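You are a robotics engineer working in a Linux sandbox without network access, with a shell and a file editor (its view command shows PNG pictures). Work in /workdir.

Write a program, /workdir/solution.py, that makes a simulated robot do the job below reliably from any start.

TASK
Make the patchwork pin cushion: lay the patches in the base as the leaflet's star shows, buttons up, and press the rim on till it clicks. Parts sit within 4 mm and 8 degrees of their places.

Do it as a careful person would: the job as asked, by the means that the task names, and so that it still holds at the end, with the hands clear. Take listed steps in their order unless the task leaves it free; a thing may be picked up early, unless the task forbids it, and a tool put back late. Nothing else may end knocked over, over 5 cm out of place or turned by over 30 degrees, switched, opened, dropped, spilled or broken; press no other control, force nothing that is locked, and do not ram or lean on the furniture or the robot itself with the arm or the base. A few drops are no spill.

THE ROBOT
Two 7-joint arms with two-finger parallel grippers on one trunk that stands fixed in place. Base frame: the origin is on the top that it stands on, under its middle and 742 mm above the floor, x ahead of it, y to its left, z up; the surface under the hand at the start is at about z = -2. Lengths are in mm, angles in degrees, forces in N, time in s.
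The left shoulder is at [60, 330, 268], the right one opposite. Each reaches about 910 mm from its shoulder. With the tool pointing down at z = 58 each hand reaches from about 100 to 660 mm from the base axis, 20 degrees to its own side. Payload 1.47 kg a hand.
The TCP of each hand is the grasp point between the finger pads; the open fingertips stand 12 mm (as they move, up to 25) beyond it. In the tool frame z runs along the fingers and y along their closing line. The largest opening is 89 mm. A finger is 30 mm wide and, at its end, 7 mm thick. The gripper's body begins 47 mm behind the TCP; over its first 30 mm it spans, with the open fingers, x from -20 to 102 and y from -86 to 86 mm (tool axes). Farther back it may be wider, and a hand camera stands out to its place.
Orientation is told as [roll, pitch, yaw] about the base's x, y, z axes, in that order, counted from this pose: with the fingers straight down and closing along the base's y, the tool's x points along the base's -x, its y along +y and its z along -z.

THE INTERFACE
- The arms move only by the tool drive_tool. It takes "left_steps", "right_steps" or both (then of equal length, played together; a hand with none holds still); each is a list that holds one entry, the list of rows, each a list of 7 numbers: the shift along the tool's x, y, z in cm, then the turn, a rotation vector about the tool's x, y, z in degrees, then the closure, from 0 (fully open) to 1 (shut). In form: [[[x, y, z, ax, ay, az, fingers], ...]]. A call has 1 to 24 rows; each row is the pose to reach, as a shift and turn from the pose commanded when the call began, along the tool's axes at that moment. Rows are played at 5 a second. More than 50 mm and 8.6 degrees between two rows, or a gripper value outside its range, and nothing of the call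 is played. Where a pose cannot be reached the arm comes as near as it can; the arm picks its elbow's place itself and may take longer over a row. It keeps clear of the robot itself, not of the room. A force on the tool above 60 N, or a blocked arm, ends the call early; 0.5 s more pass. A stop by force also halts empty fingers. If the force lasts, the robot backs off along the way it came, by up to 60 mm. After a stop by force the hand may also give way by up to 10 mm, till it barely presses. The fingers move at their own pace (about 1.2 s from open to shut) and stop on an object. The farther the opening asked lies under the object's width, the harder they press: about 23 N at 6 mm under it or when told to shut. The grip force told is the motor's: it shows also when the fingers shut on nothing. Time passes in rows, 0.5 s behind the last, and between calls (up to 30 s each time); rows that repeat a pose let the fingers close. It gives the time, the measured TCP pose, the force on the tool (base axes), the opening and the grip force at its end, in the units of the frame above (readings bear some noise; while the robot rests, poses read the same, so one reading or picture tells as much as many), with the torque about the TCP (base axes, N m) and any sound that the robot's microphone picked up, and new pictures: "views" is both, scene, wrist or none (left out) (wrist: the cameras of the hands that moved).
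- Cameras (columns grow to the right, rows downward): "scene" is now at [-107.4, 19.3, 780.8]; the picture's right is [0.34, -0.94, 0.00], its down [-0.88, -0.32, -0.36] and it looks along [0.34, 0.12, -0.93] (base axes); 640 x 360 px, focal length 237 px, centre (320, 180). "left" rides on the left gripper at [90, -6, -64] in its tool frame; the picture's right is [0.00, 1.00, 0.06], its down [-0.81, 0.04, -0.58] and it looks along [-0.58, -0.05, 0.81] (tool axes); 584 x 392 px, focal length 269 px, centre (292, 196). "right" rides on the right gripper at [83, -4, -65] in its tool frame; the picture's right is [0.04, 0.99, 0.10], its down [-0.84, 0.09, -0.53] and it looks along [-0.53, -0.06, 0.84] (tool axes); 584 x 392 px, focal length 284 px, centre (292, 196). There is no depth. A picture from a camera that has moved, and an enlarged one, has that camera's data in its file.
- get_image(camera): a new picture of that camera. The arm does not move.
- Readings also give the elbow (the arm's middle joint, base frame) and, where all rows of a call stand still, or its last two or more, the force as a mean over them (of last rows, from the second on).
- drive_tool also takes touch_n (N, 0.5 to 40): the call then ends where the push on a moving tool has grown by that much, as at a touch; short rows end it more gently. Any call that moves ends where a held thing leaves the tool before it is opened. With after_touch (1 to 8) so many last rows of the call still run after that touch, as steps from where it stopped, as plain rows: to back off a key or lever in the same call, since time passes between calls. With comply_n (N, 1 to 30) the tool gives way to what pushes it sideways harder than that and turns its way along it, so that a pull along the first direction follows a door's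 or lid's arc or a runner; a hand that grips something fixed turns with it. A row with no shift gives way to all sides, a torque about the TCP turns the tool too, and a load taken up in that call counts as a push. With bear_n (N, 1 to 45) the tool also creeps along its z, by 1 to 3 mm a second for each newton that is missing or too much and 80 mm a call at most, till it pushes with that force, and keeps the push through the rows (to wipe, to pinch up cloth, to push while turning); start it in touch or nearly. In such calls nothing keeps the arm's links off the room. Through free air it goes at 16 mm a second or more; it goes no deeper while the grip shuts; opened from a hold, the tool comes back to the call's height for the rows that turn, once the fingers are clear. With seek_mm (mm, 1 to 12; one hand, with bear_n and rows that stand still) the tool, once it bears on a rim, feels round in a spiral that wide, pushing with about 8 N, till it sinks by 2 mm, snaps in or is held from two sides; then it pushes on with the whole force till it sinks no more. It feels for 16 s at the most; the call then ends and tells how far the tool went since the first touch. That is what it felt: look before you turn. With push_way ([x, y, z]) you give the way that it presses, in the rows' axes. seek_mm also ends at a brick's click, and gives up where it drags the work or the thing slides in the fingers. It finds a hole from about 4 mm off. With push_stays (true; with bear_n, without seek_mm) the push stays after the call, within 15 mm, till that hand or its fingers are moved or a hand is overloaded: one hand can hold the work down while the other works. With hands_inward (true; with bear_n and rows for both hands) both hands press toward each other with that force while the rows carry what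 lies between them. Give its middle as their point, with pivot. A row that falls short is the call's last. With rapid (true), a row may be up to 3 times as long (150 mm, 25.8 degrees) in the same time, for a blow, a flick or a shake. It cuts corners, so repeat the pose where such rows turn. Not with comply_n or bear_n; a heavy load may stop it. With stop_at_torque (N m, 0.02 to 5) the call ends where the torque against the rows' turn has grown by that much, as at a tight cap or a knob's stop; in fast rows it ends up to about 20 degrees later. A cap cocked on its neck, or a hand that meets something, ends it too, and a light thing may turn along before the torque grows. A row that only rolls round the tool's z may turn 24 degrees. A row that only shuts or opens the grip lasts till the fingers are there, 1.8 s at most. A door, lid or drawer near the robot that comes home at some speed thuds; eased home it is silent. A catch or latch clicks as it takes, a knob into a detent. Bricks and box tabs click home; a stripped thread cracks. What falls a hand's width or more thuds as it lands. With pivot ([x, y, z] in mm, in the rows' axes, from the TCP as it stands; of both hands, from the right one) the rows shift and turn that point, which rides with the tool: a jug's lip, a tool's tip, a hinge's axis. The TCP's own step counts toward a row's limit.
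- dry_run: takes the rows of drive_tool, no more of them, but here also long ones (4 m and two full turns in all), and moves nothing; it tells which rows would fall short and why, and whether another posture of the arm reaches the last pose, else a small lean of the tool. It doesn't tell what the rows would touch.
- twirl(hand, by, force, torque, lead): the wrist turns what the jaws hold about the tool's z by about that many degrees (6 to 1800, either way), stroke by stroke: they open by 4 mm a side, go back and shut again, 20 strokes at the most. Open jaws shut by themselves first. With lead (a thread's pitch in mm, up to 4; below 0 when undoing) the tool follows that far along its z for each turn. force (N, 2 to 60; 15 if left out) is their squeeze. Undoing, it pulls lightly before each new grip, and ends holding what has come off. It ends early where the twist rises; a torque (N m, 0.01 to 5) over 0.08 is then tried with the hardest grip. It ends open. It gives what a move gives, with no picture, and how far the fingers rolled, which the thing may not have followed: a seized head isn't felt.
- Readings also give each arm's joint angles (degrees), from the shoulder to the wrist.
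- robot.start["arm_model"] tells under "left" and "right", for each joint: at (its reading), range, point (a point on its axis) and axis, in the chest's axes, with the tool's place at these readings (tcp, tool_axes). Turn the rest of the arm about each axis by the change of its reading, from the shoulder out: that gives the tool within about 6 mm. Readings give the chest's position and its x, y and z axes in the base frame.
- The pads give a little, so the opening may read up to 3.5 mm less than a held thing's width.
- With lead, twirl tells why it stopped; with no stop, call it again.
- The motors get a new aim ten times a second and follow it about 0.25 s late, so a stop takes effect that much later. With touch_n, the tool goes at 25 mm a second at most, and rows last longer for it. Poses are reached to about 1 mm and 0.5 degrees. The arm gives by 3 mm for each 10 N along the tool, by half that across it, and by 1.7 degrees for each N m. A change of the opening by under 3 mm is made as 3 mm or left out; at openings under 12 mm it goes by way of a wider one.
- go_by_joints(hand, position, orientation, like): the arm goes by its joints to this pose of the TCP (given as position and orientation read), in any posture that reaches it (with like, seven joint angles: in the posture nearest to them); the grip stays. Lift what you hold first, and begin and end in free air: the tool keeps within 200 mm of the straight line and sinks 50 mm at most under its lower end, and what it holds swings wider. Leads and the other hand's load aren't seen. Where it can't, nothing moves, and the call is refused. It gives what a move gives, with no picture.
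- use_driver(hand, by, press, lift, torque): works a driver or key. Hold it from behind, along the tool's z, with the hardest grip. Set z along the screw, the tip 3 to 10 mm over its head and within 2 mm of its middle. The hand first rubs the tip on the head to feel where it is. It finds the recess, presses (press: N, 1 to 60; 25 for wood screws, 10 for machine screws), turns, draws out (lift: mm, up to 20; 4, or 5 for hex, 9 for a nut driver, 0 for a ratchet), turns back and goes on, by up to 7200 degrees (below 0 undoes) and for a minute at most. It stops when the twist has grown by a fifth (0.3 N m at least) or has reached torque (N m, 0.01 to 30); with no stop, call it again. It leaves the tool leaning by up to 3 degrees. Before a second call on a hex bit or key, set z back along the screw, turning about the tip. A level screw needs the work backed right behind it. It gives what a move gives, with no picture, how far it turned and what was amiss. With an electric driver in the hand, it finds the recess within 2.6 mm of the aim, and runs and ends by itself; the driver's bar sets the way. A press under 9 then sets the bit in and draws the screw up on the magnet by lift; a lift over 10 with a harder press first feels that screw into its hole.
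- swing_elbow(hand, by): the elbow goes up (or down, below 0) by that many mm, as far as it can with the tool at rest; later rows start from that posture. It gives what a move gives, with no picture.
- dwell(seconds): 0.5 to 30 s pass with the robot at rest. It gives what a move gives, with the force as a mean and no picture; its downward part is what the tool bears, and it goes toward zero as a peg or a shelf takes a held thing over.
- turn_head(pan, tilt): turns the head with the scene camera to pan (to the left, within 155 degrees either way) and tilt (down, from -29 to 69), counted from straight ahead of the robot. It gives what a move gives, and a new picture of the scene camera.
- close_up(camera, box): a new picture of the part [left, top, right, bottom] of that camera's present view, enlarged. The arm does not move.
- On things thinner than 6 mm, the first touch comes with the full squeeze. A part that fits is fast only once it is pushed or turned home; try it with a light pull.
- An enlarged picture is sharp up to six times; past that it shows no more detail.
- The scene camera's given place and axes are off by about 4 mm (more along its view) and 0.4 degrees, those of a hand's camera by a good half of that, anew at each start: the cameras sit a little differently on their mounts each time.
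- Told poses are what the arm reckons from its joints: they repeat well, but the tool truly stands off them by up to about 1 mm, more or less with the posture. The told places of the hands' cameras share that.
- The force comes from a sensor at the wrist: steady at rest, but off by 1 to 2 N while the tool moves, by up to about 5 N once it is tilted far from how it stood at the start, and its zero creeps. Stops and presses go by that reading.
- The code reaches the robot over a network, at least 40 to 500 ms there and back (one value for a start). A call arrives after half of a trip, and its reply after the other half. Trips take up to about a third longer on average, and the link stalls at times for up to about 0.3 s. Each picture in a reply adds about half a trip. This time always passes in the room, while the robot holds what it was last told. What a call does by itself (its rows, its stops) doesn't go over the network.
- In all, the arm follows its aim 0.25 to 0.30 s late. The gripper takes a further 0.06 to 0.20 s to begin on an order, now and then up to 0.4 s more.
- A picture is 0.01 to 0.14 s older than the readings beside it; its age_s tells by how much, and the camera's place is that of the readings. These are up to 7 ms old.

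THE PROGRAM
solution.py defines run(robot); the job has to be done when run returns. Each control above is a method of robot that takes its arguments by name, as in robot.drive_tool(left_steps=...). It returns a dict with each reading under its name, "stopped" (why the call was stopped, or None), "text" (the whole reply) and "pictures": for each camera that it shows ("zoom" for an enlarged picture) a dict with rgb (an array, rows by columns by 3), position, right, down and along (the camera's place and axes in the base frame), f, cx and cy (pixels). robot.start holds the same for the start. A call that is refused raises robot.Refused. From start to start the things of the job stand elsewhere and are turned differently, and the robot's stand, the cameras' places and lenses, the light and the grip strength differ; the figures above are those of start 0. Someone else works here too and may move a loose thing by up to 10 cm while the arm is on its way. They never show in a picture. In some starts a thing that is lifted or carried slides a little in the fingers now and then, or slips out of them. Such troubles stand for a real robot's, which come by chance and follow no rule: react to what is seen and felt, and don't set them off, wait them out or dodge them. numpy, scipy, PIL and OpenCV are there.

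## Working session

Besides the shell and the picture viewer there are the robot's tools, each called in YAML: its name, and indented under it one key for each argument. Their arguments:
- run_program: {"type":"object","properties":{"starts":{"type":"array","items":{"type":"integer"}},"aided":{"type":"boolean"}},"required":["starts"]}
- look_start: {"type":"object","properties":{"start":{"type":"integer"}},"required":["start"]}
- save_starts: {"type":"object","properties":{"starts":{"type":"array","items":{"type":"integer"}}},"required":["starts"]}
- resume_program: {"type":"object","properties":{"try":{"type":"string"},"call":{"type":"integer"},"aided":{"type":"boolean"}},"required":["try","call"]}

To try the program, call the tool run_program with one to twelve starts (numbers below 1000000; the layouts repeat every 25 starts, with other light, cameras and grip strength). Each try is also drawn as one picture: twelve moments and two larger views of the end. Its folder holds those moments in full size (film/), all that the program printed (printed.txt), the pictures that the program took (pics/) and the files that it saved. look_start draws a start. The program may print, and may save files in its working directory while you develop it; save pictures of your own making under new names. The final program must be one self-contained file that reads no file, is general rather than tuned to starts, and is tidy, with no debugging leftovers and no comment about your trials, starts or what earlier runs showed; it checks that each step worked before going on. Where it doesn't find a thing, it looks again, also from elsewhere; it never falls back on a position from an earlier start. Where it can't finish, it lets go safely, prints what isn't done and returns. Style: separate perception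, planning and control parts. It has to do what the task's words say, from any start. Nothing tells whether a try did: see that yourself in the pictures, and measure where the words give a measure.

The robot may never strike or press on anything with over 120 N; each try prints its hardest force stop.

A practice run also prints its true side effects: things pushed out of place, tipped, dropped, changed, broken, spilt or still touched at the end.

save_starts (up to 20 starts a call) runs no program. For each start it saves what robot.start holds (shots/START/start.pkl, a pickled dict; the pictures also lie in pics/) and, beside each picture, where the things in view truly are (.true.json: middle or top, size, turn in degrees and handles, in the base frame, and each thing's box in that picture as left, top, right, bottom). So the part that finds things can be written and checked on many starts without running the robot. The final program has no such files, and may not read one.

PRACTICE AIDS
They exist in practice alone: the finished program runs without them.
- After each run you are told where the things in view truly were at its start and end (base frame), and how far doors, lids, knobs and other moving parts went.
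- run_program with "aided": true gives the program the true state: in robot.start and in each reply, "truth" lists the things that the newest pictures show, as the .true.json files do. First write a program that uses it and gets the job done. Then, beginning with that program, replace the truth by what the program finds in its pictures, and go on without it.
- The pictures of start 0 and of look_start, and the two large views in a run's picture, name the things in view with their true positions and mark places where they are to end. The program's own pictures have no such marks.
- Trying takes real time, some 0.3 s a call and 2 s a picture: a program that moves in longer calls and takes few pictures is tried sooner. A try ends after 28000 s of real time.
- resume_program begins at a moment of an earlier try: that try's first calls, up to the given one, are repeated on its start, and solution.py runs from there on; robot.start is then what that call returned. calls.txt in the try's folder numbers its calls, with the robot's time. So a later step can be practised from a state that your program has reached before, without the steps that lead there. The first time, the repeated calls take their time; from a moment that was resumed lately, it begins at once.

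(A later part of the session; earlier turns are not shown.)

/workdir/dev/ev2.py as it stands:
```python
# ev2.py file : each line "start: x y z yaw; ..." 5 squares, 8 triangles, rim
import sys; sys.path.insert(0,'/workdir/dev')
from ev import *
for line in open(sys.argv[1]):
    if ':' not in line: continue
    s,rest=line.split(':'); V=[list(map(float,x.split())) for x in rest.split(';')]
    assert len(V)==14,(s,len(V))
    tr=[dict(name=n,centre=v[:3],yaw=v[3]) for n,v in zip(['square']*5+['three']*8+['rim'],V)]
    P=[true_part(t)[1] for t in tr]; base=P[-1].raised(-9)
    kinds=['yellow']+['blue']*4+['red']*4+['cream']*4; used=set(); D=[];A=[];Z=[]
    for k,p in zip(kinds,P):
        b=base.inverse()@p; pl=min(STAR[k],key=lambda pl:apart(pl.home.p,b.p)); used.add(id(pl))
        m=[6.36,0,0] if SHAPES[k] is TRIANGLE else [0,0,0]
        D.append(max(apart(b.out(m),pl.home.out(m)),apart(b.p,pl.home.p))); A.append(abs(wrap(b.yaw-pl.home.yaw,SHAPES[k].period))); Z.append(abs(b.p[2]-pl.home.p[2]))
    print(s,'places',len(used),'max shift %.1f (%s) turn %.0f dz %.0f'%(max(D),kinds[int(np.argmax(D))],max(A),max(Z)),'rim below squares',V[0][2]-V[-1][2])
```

View /workdir/runs/056_start167/film.png

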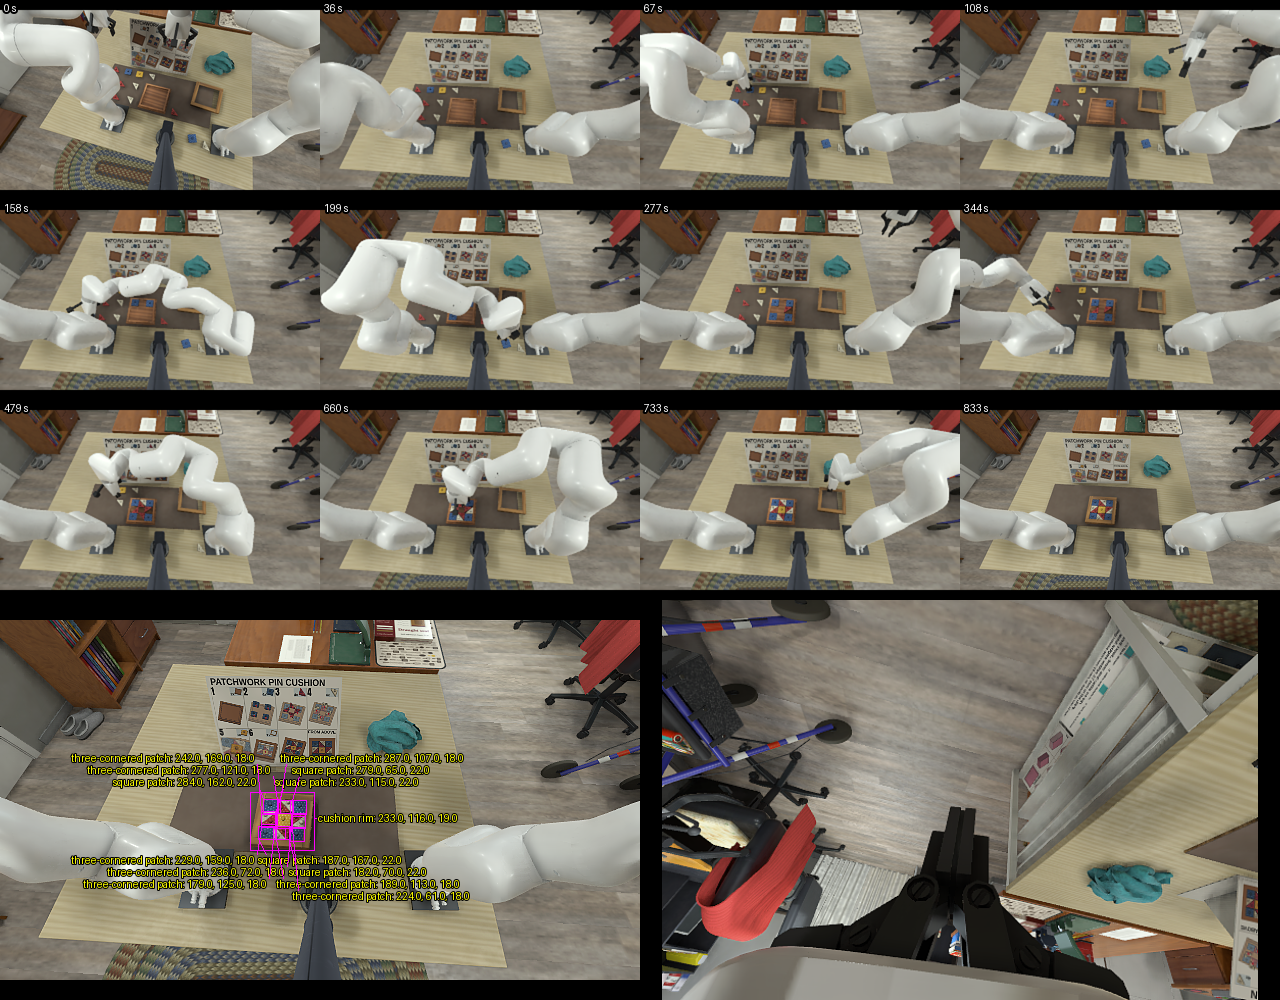

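run_program:
  starts: [172,173,174,175,176,177]

```text
start 172: the program ran to its end; ended at 683 s after 381 calls; force stops 0; side effects: none; picture: runs/057_start172/film.png
truly, at the start (base frame, mm): square patch middle [435.0, 235.0, 20.0], turned -83.0 degrees; square patch middle [228.0, 397.0, 20.0], turned -93.0 degrees; square patch middle [434.0, 320.0, 20.0], turned -84.0 degrees; square patch middle [205.0, -322.0, 14.0], turned -30.0 degrees; square patch middle [328.0, 398.0, 20.0], turned -92.0 degrees; three-cornered patch middle [225.0, 322.0, 16.0], turned -85.0 degrees; three-cornered patch middle [228.0, -68.0, 16.0], turned -87.0 degrees; three-cornered patch middle [428.0, 406.0, 16.0], turned -92.0 degrees; three-cornered patch middle [325.0, 324.0, 16.0], turned -84.0 degrees; three-cornered patch middle [233.0, 228.0, 16.0], turned 87.0 degrees; three-cornered patch middle [141.0, -244.0, 8.0], turned -98.0 degrees; three-cornered patch middle [339.0, 230.0, 16.0], turned 89.0 degrees; three-cornered patch middle [444.0, 144.0, 16.0], turned 95.0 degrees; cushion rim middle [432.0, -243.0, 17.0], turned 120.0 degrees; pin cushion leaflet middle [625.0, 148.0, 132.0], turned -92.0 degrees; weighted cushion base middle [293.0, 78.0, 18.0], turned -89.0 degrees
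truly, at the end (base frame, mm): square patch middle [293.0, 77.0, 30.0], turned -90.0 degrees; square patch middle [243.0, 126.0, 30.0], turned 0.0 degrees; square patch middle [342.0, 30.0, 30.0], turned -90.0 degrees; square patch middle [244.0, 28.0, 30.0], turned 1.0 degrees; square patch middle [341.0, 127.0, 30.0], turned -90.0 degrees; three-cornered patch middle [285.0, 121.0, 26.0], turned 1.0 degrees; three-cornered patch middle [336.0, 86.0, 26.0], turned -89.0 degrees; three-cornered patch middle [249.0, 70.0, 26.0], turned 91.0 degrees; three-cornered patch middle [300.0, 35.0, 26.0], turned -179.0 degrees; three-cornered patch middle [347.0, 73.0, 26.0], turned 91.0 degrees; three-cornered patch middle [238.0, 83.0, 26.0], turned -89.0 degrees; three-cornered patch middle [287.0, 23.0, 26.0], turned 0.0 degrees; three-cornered patch middle [299.0, 131.0, 26.0], turned -179.0 degrees; cushion rim middle [293.0, 78.0, 27.0], turned 90.0 degrees
The pin cushion is made.

start 173: the program ran to its end; ended at 590 s after 356 calls; force stops 0; side effects: none; picture: runs/057_start173/film.png
truly, at the start (base frame, mm): square patch middle [507.0, 232.0, 11.0], turned -94.0 degrees; square patch middle [334.0, 430.0, 11.0], turned -104.0 degrees; square patch middle [522.0, 315.0, 11.0], turned -95.0 degrees; square patch middle [158.0, -195.0, 6.0], turned -66.0 degrees; square patch middle [433.0, 413.0, 11.0], turned -103.0 degrees; three-cornered patch middle [317.0, 357.0, 7.0], turned -96.0 degrees; three-cornered patch middle [247.0, -26.0, 7.0], turned -98.0 degrees; three-cornered patch middle [532.0, 402.0, 7.0], turned -103.0 degrees; three-cornered patch middle [416.0, 340.0, 7.0], turned -95.0 degrees; three-cornered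 patch middle [307.0, 263.0, 7.0], turned 76.0 degrees; three-cornered patch middle [90.0, -105.0, -1.0], turned -166.0 degrees; three-cornered patch middle [412.0, 245.0, 7.0], turned 78.0 degrees; three-cornered patch middle [498.0, 141.0, 7.0], turned 84.0 degrees; cushion rim middle [418.0, -175.0, 8.0], turned 94.0 degrees; brown project board middle [382.0, 97.0, -5.0], turned -100.0 degrees; weighted cushion base middle [337.0, 104.0, 10.0], turned -100.0 degrees
truly, at the end (base frame, mm): square patch middle [337.0, 105.0, 21.0], turned 80.0 degrees; square patch middle [281.0, 66.0, 21.0], turned 170.0 degrees; square patch middle [394.0, 144.0, 21.0], turned -101.0 degrees; square patch middle [298.0, 161.0, 21.0], turned -101.0 degrees; square patch middle [377.0, 48.0, 21.0], turned 170.0 degrees; three-cornered patch middle [339.0, 148.0, 17.0], turned -10.0 degrees; three-cornered patch middle [382.0, 103.0, 17.0], turned -100.0 degrees; three-cornered patch middle [295.0, 106.0, 17.0], turned 80.0 degrees; three-cornered patch middle [336.0, 61.0, 17.0], turned 170.0 degrees; three-cornered patch middle [390.0, 87.0, 17.0], turned 80.0 degrees; three-cornered patch middle [285.0, 120.0, 17.0], turned -100.0 degrees; three-cornered patch middle [354.0, 157.0, 17.0], turned 170.0 degrees; three-cornered patch middle [320.0, 52.0, 17.0], turned -10.0 degrees; cushion rim middle [338.0, 105.0, 18.0], turned -10.0 degrees
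Setback: a blue patch lies otherwise than planned for
The pin cushion is made.

start 174: the program ran to its end; ended at 983 s after 496 calls; force stops 0; side effects: none; picture: runs/057_start174/film.png
truly, at the start (base frame, mm): square patch middle [418.0, 265.0, 11.0], turned -74.0 degrees; square patch middle [187.0, 392.0, 11.0], turned -84.0 degrees; square patch middle [403.0, 349.0, 11.0], turned -75.0 degrees; square patch middle [219.0, -169.0, 5.0], turned -7.0 degrees; square patch middle [286.0, 409.0, 11.0], turned -83.0 degrees; three-cornered patch middle [197.0, 318.0, 7.0], turned -76.0 degrees; three-cornered patch middle [188.0, -8.0, -1.0], turned -32.0 degrees; three-cornered patch middle [382.0, 433.0, 7.0], turned -83.0 degrees; three-cornered patch middle [295.0, 335.0, 7.0], turned -75.0 degrees; three-cornered patch middle [219.0, 226.0, 7.0], turned 96.0 degrees; three-cornered patch middle [163.0, -344.0, -1.0], turned -119.0 degrees; three-cornered patch middle [324.0, 245.0, 7.0], turned 98.0 degrees; cushion rim middle [499.0, -211.0, 7.0], turned -52.0 degrees; pin cushion leaflet middle [593.0, 226.0, 123.0], turned -79.0 degrees; brown project board middle [347.0, 95.0, -6.0], turned -80.0 degrees; weighted cushion base middle [303.0, 87.0, 9.0], turned -80.0 degrees
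truly, at the end (base frame, mm): square patch middle [303.0, 86.0, 21.0], turned -80.0 degrees; square patch middle [246.0, 127.0, 21.0], turned 10.0 degrees; square patch middle [359.0, 48.0, 21.0], turned -80.0 degrees; square patch middle [264.0, 31.0, 21.0], turned 10.0 degrees; square patch middle [342.0, 143.0, 21.0], turned 10.0 degrees; three-cornered patch middle [262.0, 72.0, 17.0], turned 101.0 degrees; three-cornered patch middle [288.0, 129.0, 17.0], turned 10.0 degrees; three-cornered patch middle [318.0, 46.0, 17.0], turned -170.0 degrees; three-cornered patch middle [345.0, 101.0, 17.0], turned -80.0 degrees; three-cornered patch middle [298.0, 142.0, 17.0], turned -169.0 degrees; three-cornered patch middle [305.0, 33.0, 17.0], turned 10.0 degrees; three-cornered patch middle [357.0, 89.0, 17.0], turned 100.0 degrees; three-cornered patch middle [248.0, 83.0, 17.0], turned -80.0 degrees; cushion rim middle [303.0, 87.0, 18.0], turned -80.0 degrees
Setback: stopped in row 1 (left hand): the held thing left the tool; the commanded pose is now the measured one
Setback: a cream patch is nowhere to be seen
The pin cushion is made.

start 175: the program ran to its end; ended at 674 s after 404 calls; force stops 0; side effects: none; picture: runs/057_start175/film.png
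truly, at the start (base frame, mm): square patch middle [403.0, 333.0, 19.0], turned -82.0 degrees; square patch middle [193.0, 492.0, 19.0], turned -92.0 degrees; square patch middle [401.0, 418.0, 19.0], turned -83.0 degrees; square patch middle [86.0, -82.0, 11.0], turned -93.0 degrees; square patch middle [293.0, 495.0, 19.0], turned -91.0 degrees; three-cornered patch middle [192.0, 417.0, 15.0], turned -84.0 degrees; three-cornered patch middle [201.0, 28.0, 15.0], turned -86.0 degrees; three-cornered patch middle [392.0, 505.0, 15.0], turned -91.0 degrees; three-cornered patch middle [291.0, 420.0, 15.0], turned -83.0 degrees; three-cornered patch middle [201.0, 323.0, 15.0], turned 88.0 degrees; three-cornered patch middle [-9.0, -188.0, 7.0], turned 148.0 degrees; three-cornered patch middle [307.0, 327.0, 15.0], turned 90.0 degrees; three-cornered patch middle [413.0, 243.0, 15.0], turned 96.0 degrees; cushion rim middle [360.0, -179.0, 16.0], turned -92.0 degrees; brown project board middle [308.0, 175.0, 2.0], turned -88.0 degrees; weighted cushion base middle [263.0, 174.0, 17.0], turned -88.0 degrees
truly, at the end (base frame, mm): square patch middle [262.0, 175.0, 29.0], turned -178.0 degrees; square patch middle [213.0, 222.0, 29.0], turned -178.0 degrees; square patch middle [313.0, 127.0, 29.0], turned -88.0 degrees; square patch middle [310.0, 224.0, 29.0], turned -88.0 degrees; square patch middle [216.0, 124.0, 29.0], turned -178.0 degrees; three-cornered patch middle [255.0, 216.0, 25.0], turned 2.0 degrees; three-cornered patch middle [306.0, 182.0, 25.0], turned -88.0 degrees; three-cornered patch middle [220.0, 166.0, 25.0], turned 92.0 degrees; three-cornered patch middle [272.0, 130.0, 25.0], turned -178.0 degrees; three-cornered patch middle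 [317.0, 169.0, 25.0], turned 91.0 degrees; three-cornered patch middle [209.0, 180.0, 25.0], turned -88.0 degrees; three-cornered patch middle [269.0, 228.0, 25.0], turned -178.0 degrees; three-cornered patch middle [257.0, 119.0, 25.0], turned 2.0 degrees; cushion rim middle [263.0, 174.0, 26.0], turned -89.0 degrees
Setback: stopped in row 5 (left hand): the held thing left the tool; the commanded pose is now the measured one
Setback: a blue patch slipped out of the fingers
The pin cushion is made.

start 176: the program ran to its end; ended at 568 s after 365 calls; force stops 0; side effects: none; picture: runs/057_start176/film.png
truly, at the start (base frame, mm): square patch middle [456.0, 30.0, 13.0], turned -73.0 degrees; square patch middle [224.0, 155.0, 13.0], turned -83.0 degrees; square patch middle [440.0, 114.0, 13.0], turned -74.0 degrees; square patch middle [322.0, 173.0, 13.0], turned -82.0 degrees; three-cornered patch middle [234.0, 81.0, 9.0], turned -75.0 degrees; three-cornered patch middle [303.0, -303.0, 9.0], turned -77.0 degrees; three-cornered patch middle [419.0, 198.0, 9.0], turned -82.0 degrees; three-cornered patch middle [332.0, 99.0, 9.0], turned -74.0 degrees; three-cornered patch middle [257.0, -11.0, 9.0], turned 97.0 degrees; three-cornered patch middle [328.0, -396.0, 9.0], turned 104.0 degrees; three-cornered patch middle [362.0, 9.0, 9.0], turned 99.0 degrees; three-cornered patch middle [479.0, -57.0, 9.0], turned 105.0 degrees; cushion rim middle [520.0, -388.0, 10.0], turned -70.0 degrees; pin cushion leaflet middle [660.0, 19.0, 125.0], turned -72.0 degrees; brown project board middle [386.0, -140.0, -3.0], turned -79.0 degrees; weighted cushion base middle [342.0, -149.0, 12.0], turned -79.0 degrees
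truly, at the end (base frame, mm): square patch middle [343.0, -148.0, 23.0], turned -79.0 degrees; square patch middle [285.0, -110.0, 23.0], turned -169.0 degrees; square patch middle [381.0, -92.0, 23.0], turned -79.0 degrees; square patch middle [303.0, -206.0, 23.0], turned 11.0 degrees; square patch middle [399.0, -187.0, 23.0], turned -79.0 degrees; three-cornered patch middle [356.0, -189.0, 19.0], turned -169.0 degrees; three-cornered patch middle [384.0, -133.0, 19.0], turned -79.0 degrees; three-cornered patch middle [301.0, -162.0, 19.0], turned 101.0 degrees; three-cornered patch middle [327.0, -107.0, 19.0], turned 11.0 degrees; three-cornered patch middle [339.0, -94.0, 19.0], turned -170.0 degrees; three-cornered patch middle [344.0, -204.0, 19.0], turned 11.0 degrees; three-cornered patch middle [396.0, -144.0, 19.0], turned 101.0 degrees; three-cornered patch middle [287.0, -153.0, 19.0], turned -79.0 degrees; cushion rim middle [342.0, -149.0, 20.0], turned -169.0 degrees
The pin cushion is made.

start 177: the program ran to its end; ended at 660 s after 385 calls; force stops 0; side effects: none; picture: runs/057_start177/film.png
truly, at the start (base frame, mm): square patch middle [469.0, 128.0, 14.0], turned -43.0 degrees; square patch middle [584.0, -333.0, 14.0], turned 74.0 degrees; square patch middle [400.0, -212.0, 14.0], turned 83.0 degrees; square patch middle [864.0, 228.0, 6.0], turned -107.0 degrees; square patch middle [487.0, -312.0, 14.0], turned 75.0 degrees; three-cornered patch middle [604.0, -261.0, 10.0], turned 82.0 degrees; three-cornered patch middle [687.0, 120.0, 10.0], turned 80.0 degrees; three-cornered patch middle [258.0, -273.0, 2.0], turned 41.0 degrees; three-cornered patch middle [506.0, -240.0, 10.0], turned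 83.0 degrees; three-cornered patch middle [617.0, -167.0, 10.0], turned -106.0 degrees; three-cornered patch middle [927.0, 301.0, 2.0], turned -23.0 degrees; three-cornered patch middle [513.0, -146.0, 10.0], turned -104.0 degrees; three-cornered patch middle [430.0, -39.0, 10.0], turned -98.0 degrees; cushion rim middle [515.0, 272.0, 11.0], turned -107.0 degrees; pin cushion leaflet middle [249.0, -12.0, 126.0], turned 82.0 degrees; brown project board middle [548.0, 2.0, -2.0], turned 78.0 degrees
truly, at the end (base frame, mm): square patch middle [591.0, -6.0, 24.0], turned -12.0 degrees; square patch middle [555.0, 50.0, 24.0], turned 78.0 degrees; square patch middle [534.0, -45.0, 24.0], turned 78.0 degrees; square patch middle [650.0, 30.0, 24.0], turned 168.0 degrees; square patch middle [630.0, -66.0, 24.0], turned 78.0 degrees; three-cornered patch middle [637.0, -11.0, 20.0], turned -102.0 degrees; three-cornered patch middle [594.0, 36.0, 20.0], turned -12.0 degrees; three-cornered patch middle [590.0, -51.0, 20.0], turned 168.0 degrees; three-cornered patch middle [549.0, -5.0, 20.0], turned 78.0 degrees; three-cornered patch middle [541.0, 11.0, 20.0], turned -103.0 degrees; three-cornered patch middle [611.0, 43.0, 20.0], turned 167.0 degrees; three-cornered patch middle [574.0, -60.0, 20.0], turned -12.0 degrees; three-cornered patch middle [644.0, -25.0, 20.0], turned 78.0 degrees; cushion rim middle [593.0, -8.0, 21.0], turned -12.0 degrees
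The pin cushion is made.
```

```bash
cd /workdir && cat > dev/r057.txt <<'E'
172: 293 77 30 -90; 243 126 30 0; 342 30 30 -90; 244 28 30 1; 341 127 30 -90; 285 121 26 1; 336 86 26 -89; 249 70 26 91; 300 35 26 -179; 347 73 26 91; 238 83 26 -89; 287 23 26 0; 299 131 26 -179; 293 78 27 90
173: 337 105 21 80; 281 66 21 170; 394 144 21 -101; 298 161 21 -101; 377 48 21 170; 339 148 17 -10; 382 103 17 -100; 295 106 17 80; 336 61 17 170; 390 87 17 80; 285 120 17 -100; 354 157 17 170; 320 52 17 -10; 338 105 18 -10
174: 303 86 21 -80; 246 127 21 10; 359 48 21 -80; 264 31 21 10; 342 143 21 10; 262 72 17 101; 288 129 17 10; 318 46 17 -170; 345 101 17 -80; 298 142 17 -169; 305 33 17 10; 357 89 17 100; 248 83 17 -80; 303 87 18 -80
175: 262 175 29 -178; 213 222 29 -178; 313 127 29 -88; 310 224 29 -88; 216 124 29 -178; 255 216 25 2; 306 182 25 -88; 220 166 25 92; 272 130 25 -178; 317 169 25 91; 209 180 25 -88; 269 228 25 -178; 257 119 25 2; 263 174 26 -89
176: 343 -148 23 -79; 285 -110 23 -169; 381 -92 23 -79; 303 -206 23 11; 399 -187 23 -79; 356 -189 19 -169; 384 -133 19 -79; 301 -162 19 101; 327 -107 19 11; 339 -94 19 -170; 344 -204 19 11; 396 -144 19 101; 287 -153 19 -79; 342 -149 20 -169
177: 591 -6 24 -12; 555 50 24 78; 534 -45 24 78; 650 30 24 168; 630 -66 24 78; 637 -11 20 -102; 594 36 20 -12; 590 -51 20 168; 549 -5 20 78; 541 11 20 -103; 611 43 20 167; 574 -60 20 -12; 644 -25 20 78; 593 -8 21 -12
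E
python3 dev/ev2.py dev/r057.txt; python3 dev/ev3.py dev/r057.txt; for d in runs/055_* runs/056_* runs/057_*; do echo "$d clicks: $(grep -ci click $d/calls.txt) | left-tool: $(grep -c 'left the tool' $d/printed.txt) slipped: $(grep -c 'slipped' $d/printed.txt)"; done; head -5 runs/057_start174/calls.txt
```

```text
172 places 13 max shift 3.0 (red) turn 1 dz 1 rim below squares 3.0
173 places 13 max shift 3.7 (cream) turn 1 dz 1 rim below squares 3.0
174 places 13 max shift 2.5 (red) turn 1 dz 1 rim below squares 3.0
175 places 13 max shift 3.2 (red) turn 1 dz 1 rim below squares 3.0
176 places 13 max shift 3.3 (cream) turn 1 dz 1 rim below squares 3.0
177 places 13 max shift 2.8 (red) turn 1 dz 1 rim below squares 3.0
blue 24 [0.9 0.6] [0.6 0.4] [1.1 1.8 2.2 2.2]
red 24 [-1.3  0.7] [0.8 0.6] [1.3 2.6 2.8 2.8]
cream 24 [1.6 0.9] [1.1 0.6] [1.9 3.2 3.6 3.7]
yellow 6 [0.3 0.2] [1.  1.2] [1.2 2.1 2.8 2.8]
3.7 173 cream [3.1 1.9] [1. 1.] 0.0
3.3 176 cream [3.1 1. ] [0. 0.] 0.0
2.9 175 cream [2.5 1.4] [0. 0.] -1.0
2.8 177 red [-2.8  0.6] [1. 0.] 0.0
2.5 174 red [-2.1  1.4] [0. 0.] 0.0
2.4 172 red [-1.8  1.5] [0. 0.] -1.0
runs/055_start158 clicks: 0 | left-tool: 0 slipped: 0
runs/055_start159 clicks: 0 | left-tool: 0 slipped: 0
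runs/055_start160 clicks: 0 | left-tool: 1 slipped: 1
runs/055_start161 clicks: 0 | left-tool: 0 slipped: 0
runs/055_start162 clicks: 0 | left-tool: 0 slipped: 0
runs/055_start163 clicks: 0 | left-tool: 0 slipped: 0
runs/055_start164 clicks: 0 | left-tool: 0 slipped: 0
runs/055_start165 clicks: 0 | left-tool: 0 slipped: 0
runs/056_start166 clicks: 0 | left-tool: 0 slipped: 0
runs/056_start167 clicks: 0 | left-tool: 1 slipped: 0
runs/056_start168 clicks: 0 | left-tool: 2 slipped: 2
runs/056_start169 clicks: 0 | left-tool: 1 slipped: 0
runs/056_start170 clicks: 0 | left-tool: 0 slipped: 0
runs/056_start171 clicks: 0 | left-tool: 0 slipped: 0
runs/057_start172 clicks: 0 | left-tool: 0 slipped: 0
runs/057_start173 clicks: 0 | left-tool: 0 slipped: 0
runs/057_start174 clicks: 0 | left-tool: 1 slipped: 0
runs/057_start175 clicks: 0 | left-tool: 1 slipped: 1
runs/057_start176 clicks: 0 | left-tool: 0 slipped: 0
runs/057_start177 clicks: 0 | left-tool: 0 slipped: 0
1 1.1 s drive_tool
2 2.8 s drive_tool
3 4.8 s go_by_joints
4 6.9 s go_by_joints
5 9.3 s go_by_joints
```

run_program:
  starts: [178,179,180,181,182]

```text
start 178: the program ran to its end; ended at 647 s after 369 calls; force stops 0; side effects: none; picture: runs/058_start178/film.png
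truly, at the start (base frame, mm): square patch middle [478.0, 212.0, 17.0], turned -90.0 degrees; square patch middle [290.0, 396.0, 17.0], turned -100.0 degrees; square patch middle [486.0, 296.0, 17.0], turned -91.0 degrees; square patch middle [70.0, -204.0, 9.0], turned -11.0 degrees; square patch middle [390.0, 386.0, 17.0], turned -99.0 degrees; three-cornered patch middle [279.0, 323.0, 13.0], turned -92.0 degrees; three-cornered patch middle [237.0, -65.0, 13.0], turned -94.0 degrees; three-cornered patch middle [489.0, 383.0, 13.0], turned -99.0 degrees; three-cornered patch middle [378.0, 313.0, 13.0], turned -91.0 degrees; three-cornered patch middle [276.0, 228.0, 13.0], turned 80.0 degrees; three-cornered patch middle [-36.0, -216.0, 5.0], turned -56.0 degrees; three-cornered patch middle [381.0, 218.0, 13.0], turned 82.0 degrees; three-cornered patch middle [475.0, 121.0, 13.0], turned 88.0 degrees; cushion rim middle [398.0, -276.0, 14.0], turned 11.0 degrees; weighted cushion base middle [318.0, 72.0, 15.0], turned -96.0 degrees; brown project board middle [363.0, 68.0, 0.0], turned -96.0 degrees
truly, at the end (base frame, mm): square patch middle [317.0, 71.0, 27.0], turned -96.0 degrees; square patch middle [274.0, 125.0, 27.0], turned -6.0 degrees; square patch middle [371.0, 116.0, 27.0], turned -96.0 degrees; square patch middle [265.0, 29.0, 27.0], turned 173.0 degrees; square patch middle [362.0, 19.0, 27.0], turned -96.0 degrees; three-cornered patch middle [315.0, 115.0, 23.0], turned -6.0 degrees; three-cornered patch middle [361.0, 76.0, 23.0], turned -96.0 degrees; three-cornered patch middle [273.0, 69.0, 23.0], turned 84.0 degrees; three-cornered patch middle [320.0, 28.0, 23.0], turned 174.0 degrees; three-cornered patch middle [330.0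, 126.0, 23.0], turned 174.0 degrees; three-cornered patch middle [264.0, 83.0, 23.0], turned -96.0 degrees; three-cornered patch middle [370.0, 60.0, 23.0], turned 85.0 degrees; three-cornered patch middle [305.0, 20.0, 23.0], turned -7.0 degrees; cushion rim middle [318.0, 72.0, 24.0], turned -96.0 degrees
The pin cushion is made.

start 179: the program ran to its end; ended at 795 s after 421 calls; force stops 0; side effects: none; picture: runs/058_start179/film.png
truly, at the start (base frame, mm): square patch middle [412.0, 234.0, 13.0], turned -74.0 degrees; square patch middle [180.0, 359.0, 13.0], turned -84.0 degrees; square patch middle [396.0, 317.0, 13.0], turned -75.0 degrees; square patch middle [151.0, -221.0, 5.0], turned -132.0 degrees; square patch middle [279.0, 377.0, 13.0], turned -83.0 degrees; three-cornered patch middle [190.0, 285.0, 9.0], turned -76.0 degrees; three-cornered patch middle [258.0, -99.0, 9.0], turned -78.0 degrees; three-cornered patch middle [375.0, 402.0, 9.0], turned -83.0 degrees; three-cornered patch middle [288.0, 303.0, 9.0], turned -75.0 degrees; three-cornered patch middle [213.0, 193.0, 9.0], turned 96.0 degrees; three-cornered patch middle [192.0, -341.0, 1.0], turned -140.0 degrees; three-cornered patch middle [318.0, 213.0, 9.0], turned 98.0 degrees; three-cornered patch middle [435.0, 146.0, 9.0], turned 104.0 degrees; cushion rim middle [483.0, -205.0, 10.0], turned 37.0 degrees; weighted cushion base middle [297.0, 55.0, 11.0], turned -80.0 degrees; brown project board middle [341.0, 63.0, -4.0], turned -80.0 degrees
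truly, at the end (base frame, mm): square patch middle [297.0, 56.0, 23.0], turned -80.0 degrees; square patch middle [258.0, -1.0, 23.0], turned 10.0 degrees; square patch middle [336.0, 112.0, 23.0], turned -80.0 degrees; square patch middle [354.0, 16.0, 23.0], turned -80.0 degrees; square patch middle [241.0, 94.0, 23.0], turned 11.0 degrees; three-cornered patch middle [257.0, 40.0, 19.0], turned 100.0 degrees; three-cornered patch middle [338.0, 71.0, 19.0], turned -80.0 degrees; three-cornered patch middle [312.0, 14.0, 19.0], turned -170.0 degrees; three-cornered patch middle [282.0, 97.0, 19.0], turned 10.0 degrees; three-cornered patch middle [300.0, 1.0, 19.0], turned 10.0 degrees; three-cornered patch middle [293.0, 110.0, 19.0], turned -169.0 degrees; three-cornered patch middle [351.0, 57.0, 19.0], turned 100.0 degrees; three-cornered patch middle [242.0, 51.0, 19.0], turned -79.0 degrees; cushion rim middle [297.0, 55.0, 20.0], turned 100.0 degrees
Setback: stopped (left hand): the held thing left the tool; the commanded pose is now the measured one
Setback: a blue patch slipped out of the fingers
Setback: stopped in row 6 (left hand): the held thing left the tool; the commanded pose is now the measured one
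Setback: a blue patch slipped out of the fingers
The pin cushion is made.

start 180: the program ran to its end; ended at 651 s after 373 calls; force stops 0; side effects: none; picture: runs/058_start180/film.png
truly, at the start (base frame, mm): square patch middle [491.0, 289.0, 20.0], turned -92.0 degrees; square patch middle [310.0, 480.0, 20.0], turned -102.0 degrees; square patch middle [502.0, 373.0, 20.0], turned -93.0 degrees; square patch middle [109.0, -218.0, 12.0], turned -105.0 degrees; square patch middle [409.0, 466.0, 20.0], turned -101.0 degrees; three-cornered patch middle [296.0, 406.0, 16.0], turned -94.0 degrees; three-cornered patch middle [242.0, 20.0, 16.0], turned -96.0 degrees; three-cornered patch middle [508.0, 460.0, 16.0], turned -101.0 degrees; three-cornered patch middle [395.0, 393.0, 16.0], turned -93.0 degrees; three-cornered patch middle [290.0, 312.0, 16.0], turned 78.0 degrees; three-cornered patch middle [134.0, -82.0, 8.0], turned 11.0 degrees; three-cornered patch middle [486.0, 199.0, 16.0], turned 86.0 degrees; cushion rim middle [429.0, -140.0, 17.0], turned 65.0 degrees; weighted cushion base middle [327.0, 155.0, 18.0], turned -98.0 degrees; brown project board middle [371.0, 149.0, 3.0], turned -98.0 degrees; pin cushion leaflet middle [673.0, 196.0, 132.0], turned -94.0 degrees
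truly, at the end (base frame, mm): square patch middle [329.0, 155.0, 30.0], turned -98.0 degrees; square patch middle [272.0, 113.0, 30.0], turned 172.0 degrees; square patch middle [369.0, 100.0, 30.0], turned -98.0 degrees; square patch middle [286.0, 210.0, 30.0], turned 172.0 degrees; square patch middle [382.0, 197.0, 30.0], turned 172.0 degrees; three-cornered patch middle [283.0, 155.0, 26.0], turned 83.0 degrees; three-cornered patch middle [371.0, 156.0, 26.0], turned -98.0 degrees; three-cornered patch middle [327.0, 199.0, 26.0], turned -7.0 degrees; three-cornered patch middle [328.0, 111.0, 26.0], turned 173.0 degrees; three-cornered patch middle [341.0, 208.0, 26.0], turned 172.0 degrees; three-cornered patch middle [274.0, 169.0, 26.0], turned -96.0 degrees; three-cornered patch middle [313.0, 102.0, 26.0], turned -8.0 degrees; three-cornered patch middle [381.0, 141.0, 26.0], turned 83.0 degrees; cushion rim middle [327.0, 155.0, 27.0], turned -8.0 degrees
Setback: stopped in row 1 (left hand): the held thing left the tool; the commanded pose is now the measured one
The pin cushion is made.

start 181: the program ran to its end; ended at 772 s after 403 calls; force stops 0; side effects: none; picture: runs/058_start181/film.png
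truly, at the start (base frame, mm): square patch middle [388.0, -101.0, 15.0], turned 82.0 degrees; square patch middle [545.0, -312.0, 15.0], turned 72.0 degrees; square patch middle [367.0, -183.0, 15.0], turned 81.0 degrees; square patch middle [919.0, 184.0, 7.0], turned 160.0 degrees; square patch middle [448.0, -287.0, 15.0], turned 73.0 degrees; three-cornered patch middle [568.0, -240.0, 11.0], turned 80.0 degrees; three-cornered patch middle [668.0, 136.0, 11.0], turned 78.0 degrees; three-cornered patch middle [350.0, -268.0, 11.0], turned 73.0 degrees; three-cornered patch middle [471.0, -215.0, 11.0], turned 81.0 degrees; three-cornered patch middle [585.0, -148.0, 11.0], turned -108.0 degrees; three-cornered patch middle [853.0, 323.0, 3.0], turned 2.0 degrees; three-cornered patch middle [482.0, -121.0, 11.0], turned -106.0 degrees; three-cornered patch middle [404.0, -11.0, 11.0], turned -100.0 degrees; cushion rim middle [519.0, 305.0, 12.0], turned 77.0 degrees; pin cushion leaflet middle [225.0, 4.0, 127.0], turned 77.0 degrees; weighted cushion base middle [567.0, 13.0, 14.0], turned 76.0 degrees
truly, at the end (base frame, mm): square patch middle [568.0, 13.0, 25.0], turned 75.0 degrees; square patch middle [532.0, 73.0, 25.0], turned 166.0 degrees; square patch middle [508.0, -22.0, 25.0], turned 75.0 degrees; square patch middle [627.0, 48.0, 25.0], turned 76.0 degrees; square patch middle [603.0, -46.0, 25.0], turned 75.0 degrees; three-cornered patch middle [612.0, 8.0, 21.0], turned -104.0 degrees; three-cornered patch middle [524.0, 17.0, 21.0], turned 76.0 degrees; three-cornered patch middle [562.0, -31.0, 21.0], turned 166.0 degrees; three-cornered patch middle [571.0, 56.0, 21.0], turned -14.0 degrees; three-cornered patch middle [547.0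, -38.0, 21.0], turned -14.0 degrees; three-cornered patch middle [588.0, 64.0, 21.0], turned 165.0 degrees; three-cornered patch middle [517.0, 34.0, 21.0], turned -105.0 degrees; three-cornered patch middle [619.0, -6.0, 21.0], turned 75.0 degrees; cushion rim middle [568.0, 13.0, 22.0], turned 166.0 degrees
The pin cushion is made.

start 182: the program ran to its end; ended at 659 s after 378 calls; force stops 0; side effects: none; picture: runs/058_start182/film.png
truly, at the start (base frame, mm): square patch middle [407.0, -120.0, 19.0], turned 90.0 degrees; square patch middle [595.0, -305.0, 19.0], turned 80.0 degrees; square patch middle [399.0, -205.0, 19.0], turned 89.0 degrees; square patch middle [887.0, 229.0, 11.0], turned -53.0 degrees; square patch middle [496.0, -295.0, 19.0], turned 81.0 degrees; three-cornered patch middle [606.0, -231.0, 15.0], turned 88.0 degrees; three-cornered patch middle [648.0, 157.0, 15.0], turned 86.0 degrees; three-cornered patch middle [396.0, -291.0, 15.0], turned 81.0 degrees; three-cornered patch middle [507.0, -221.0, 15.0], turned 89.0 degrees; three-cornered patch middle [680.0, -121.0, 7.0], turned 126.0 degrees; three-cornered patch middle [770.0, 274.0, 7.0], turned -74.0 degrees; three-cornered patch middle [504.0, -126.0, 15.0], turned -98.0 degrees; three-cornered patch middle [410.0, -29.0, 15.0], turned -92.0 degrees; cushion rim middle [478.0, 371.0, 15.0], turned -93.0 degrees; pin cushion leaflet middle [240.0, -73.0, 131.0], turned 85.0 degrees; brown project board middle [522.0, 24.0, 2.0], turned 84.0 degrees
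truly, at the end (base frame, mm): square patch middle [570.0, 21.0, 29.0], turned 84.0 degrees; square patch middle [525.0, 73.0, 29.0], turned 84.0 degrees; square patch middle [515.0, -24.0, 29.0], turned 84.0 degrees; square patch middle [622.0, 63.0, 29.0], turned 174.0 degrees; square patch middle [613.0, -33.0, 29.0], turned 84.0 degrees; three-cornered patch middle [612.0, 23.0, 25.0], turned -95.0 degrees; three-cornered patch middle [565.0, 63.0, 25.0], turned -6.0 degrees; three-cornered patch middle [572.0, -25.0, 25.0], turned 174.0 degrees; three-cornered patch middle [525.0, 16.0, 25.0], turned 84.0 degrees; three-cornered patch middle [622.0, 10.0, 25.0], turned 84.0 degrees; three-cornered patch middle [581.0, 71.0, 25.0], turned 173.0 degrees; three-cornered patch middle [515.0, 32.0, 25.0], turned -96.0 degrees; three-cornered patch middle [556.0, -34.0, 25.0], turned -6.0 degrees; cushion rim middle [569.0, 20.0, 26.0], turned -6.0 degrees
Setback: the rim lies otherwise than planned for
The pin cushion is made.
```

```bash
cd /workdir && cat > dev/r058.txt <<'E'
178: 317 71 27 -96; 274 125 27 -6; 371 116 27 -96; 265 29 27 173; 362 19 27 -96; 315 115 23 -6; 361 76 23 -96; 273 69 23 84; 320 28 23 174; 330 126 23 174; 264 83 23 -96; 370 60 23 85; 305 20 23 -7; 318 72 24 -96
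179: 297 56 23 -80; 258 -1 23 10; 336 112 23 -80; 354 16 23 -80; 241 94 23 11; 257 40 19 100; 338 71 19 -80; 312 14 19 -170; 282 97 19 10; 300 1 19 10; 293 110 19 -169; 351 57 19 100; 242 51 19 -79; 297 55 20 100
180: 329 155 30 -98; 272 113 30 172; 369 100 30 -98; 286 210 30 172; 382 197 30 172; 283 155 26 83; 371 156 26 -98; 327 199 26 -7; 328 111 26 173; 341 208 26 172; 274 169 26 -96; 313 102 26 -8; 381 141 26 83; 327 155 27 -8
181: 568 13 25 75; 532 73 25 166; 508 -22 25 75; 627 48 25 76; 603 -46 25 75; 612 8 21 -104; 524 17 21 76; 562 -31 21 166; 571 56 21 -14; 547 -38 21 -14; 588 64 21 165; 517 34 21 -105; 619 -6 21 75; 568 13 22 166
182: 570 21 29 84; 525 73 29 84; 515 -24 29 84; 622 63 29 174; 613 -33 29 84; 612 23 25 -95; 565 63 25 -6; 572 -25 25 174; 525 16 25 84; 622 10 25 84; 581 71 25 173; 515 32 25 -96; 556 -34 25 -6; 569 20 26 -6
E
python3 dev/ev2.py dev/r058.txt; python3 dev/ev3.py dev/r058.txt; python3 dev/ev3.py dev/r056.txt dev/r057.txt dev/r058.txt; cmp solution.py runs/058_start182/solution.py && echo unchanged; grep -n -i "open(\|np.load\|pickle\|imwrite\|truth" solution.py | head; grep -n -i "click" solution.py
```

```text
178 places 13 max shift 3.1 (red) turn 1 dz 1 rim below squares 3.0
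179 places 13 max shift 3.3 (red) turn 1 dz 1 rim below squares 3.0
180 places 13 max shift 2.3 (cream) turn 2 dz 1 rim below squares 3.0
181 places 13 max shift 2.9 (cream) turn 1 dz 1 rim below squares 3.0
182 places 13 max shift 3.3 (red) turn 1 dz 1 rim below squares 3.0
blue 20 [0.5 0.9] [0.5 0.5] [1.3 1.8 2.  2.1]
red 20 [-1.9  0.7] [1.  0.7] [2.1 3.1 3.3 3.3]
cream 20 [1.1 0.8] [0.9 0.8] [1.6 2.6 2.9 2.9]
yellow 5 [0.2 0.1] [0.8 1. ] [1.4 1.8 2.  2. ]
3.3 179 red [-3.2  0.6] [0. 0.] 0.0
3.3 182 red [-3.2  0.7] [2. 0.] 0.0
3.1 178 red [-3.1 -0.3] [0. 0.] 0.0
2.9 181 cream [2.6 1.2] [1. 0.] 0.0
2.2 180 cream [0.9 2. ] [0. 0.] 0.0
blue 68 [0.7 0.7] [0.5 0.5] [1.1 1.8 2.1 2.2]
red 68 [-1.5  0.7] [0.9 0.6] [1.7 2.8 3.3 3.3]
cream 68 [1.3 0.9] [1.  0.7] [1.8 2.9 3.5 3.7]
yellow 17 [0.1 0.1] [0.9 0.9] [1.  1.6 2.7 2.8]
3.7 173 cream [3.1 1.9] [1. 1.] 0.0
3.3 179 red [-3.2  0.6] [0. 0.] 0.0
3.3 176 cream [3.1 1. ] [0. 0.] 0.0
3.3 182 red [-3.2  0.7] [2. 0.] 0.0
3.2 168 cream [2.6 1.7] [0. 0.] -1.0
3.1 178 red [-3.1 -0.3] [0. 0.] 0.0
2.9 166 cream [2.9 0.3] [1. 0.] 0.0
2.9 181 cream [2.6 1.2] [1. 0.] 0.0
unchanged
5:is set on the base's wall, shoved till it drops round it, and pressed with both hands till it clicks.
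1589:    """The robot, its latest readings, and whether it has heard a click."""
1592:        self.robot, self.readings, self.clicked = robot, dict(robot.start), False
1600:        self.clicked |= any(word in str(reply.get("heard")) for word in ("click", "snap"))
2077:        """Presses the rim down evenly with both hands, harder and harder till it clicks."""
2094:            if self.link.clicked:
2166:        worker.link.clicked = False
2228:        """Presses the rim till it clicks; if that fails again and again, it has to come off."""
2231:        self.finished = self.worker.link.clicked
2235:            raise Setback("the rim does not click")
2308:        return f"Not done: the rim has not clicked; parts not laid: {left or 'none'}."
```

View /workdir/runs/058_start179/film.png

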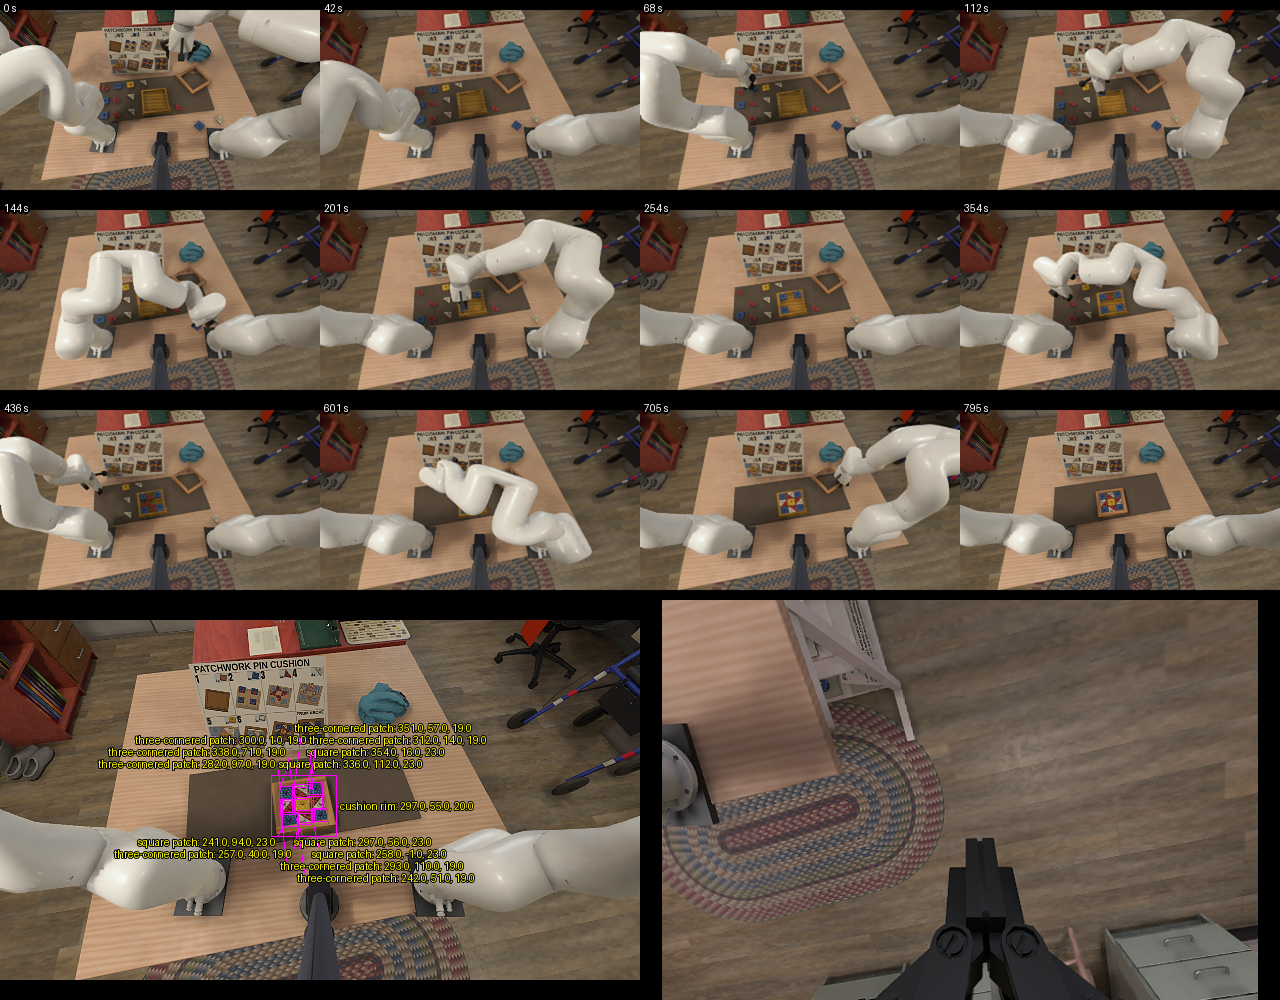

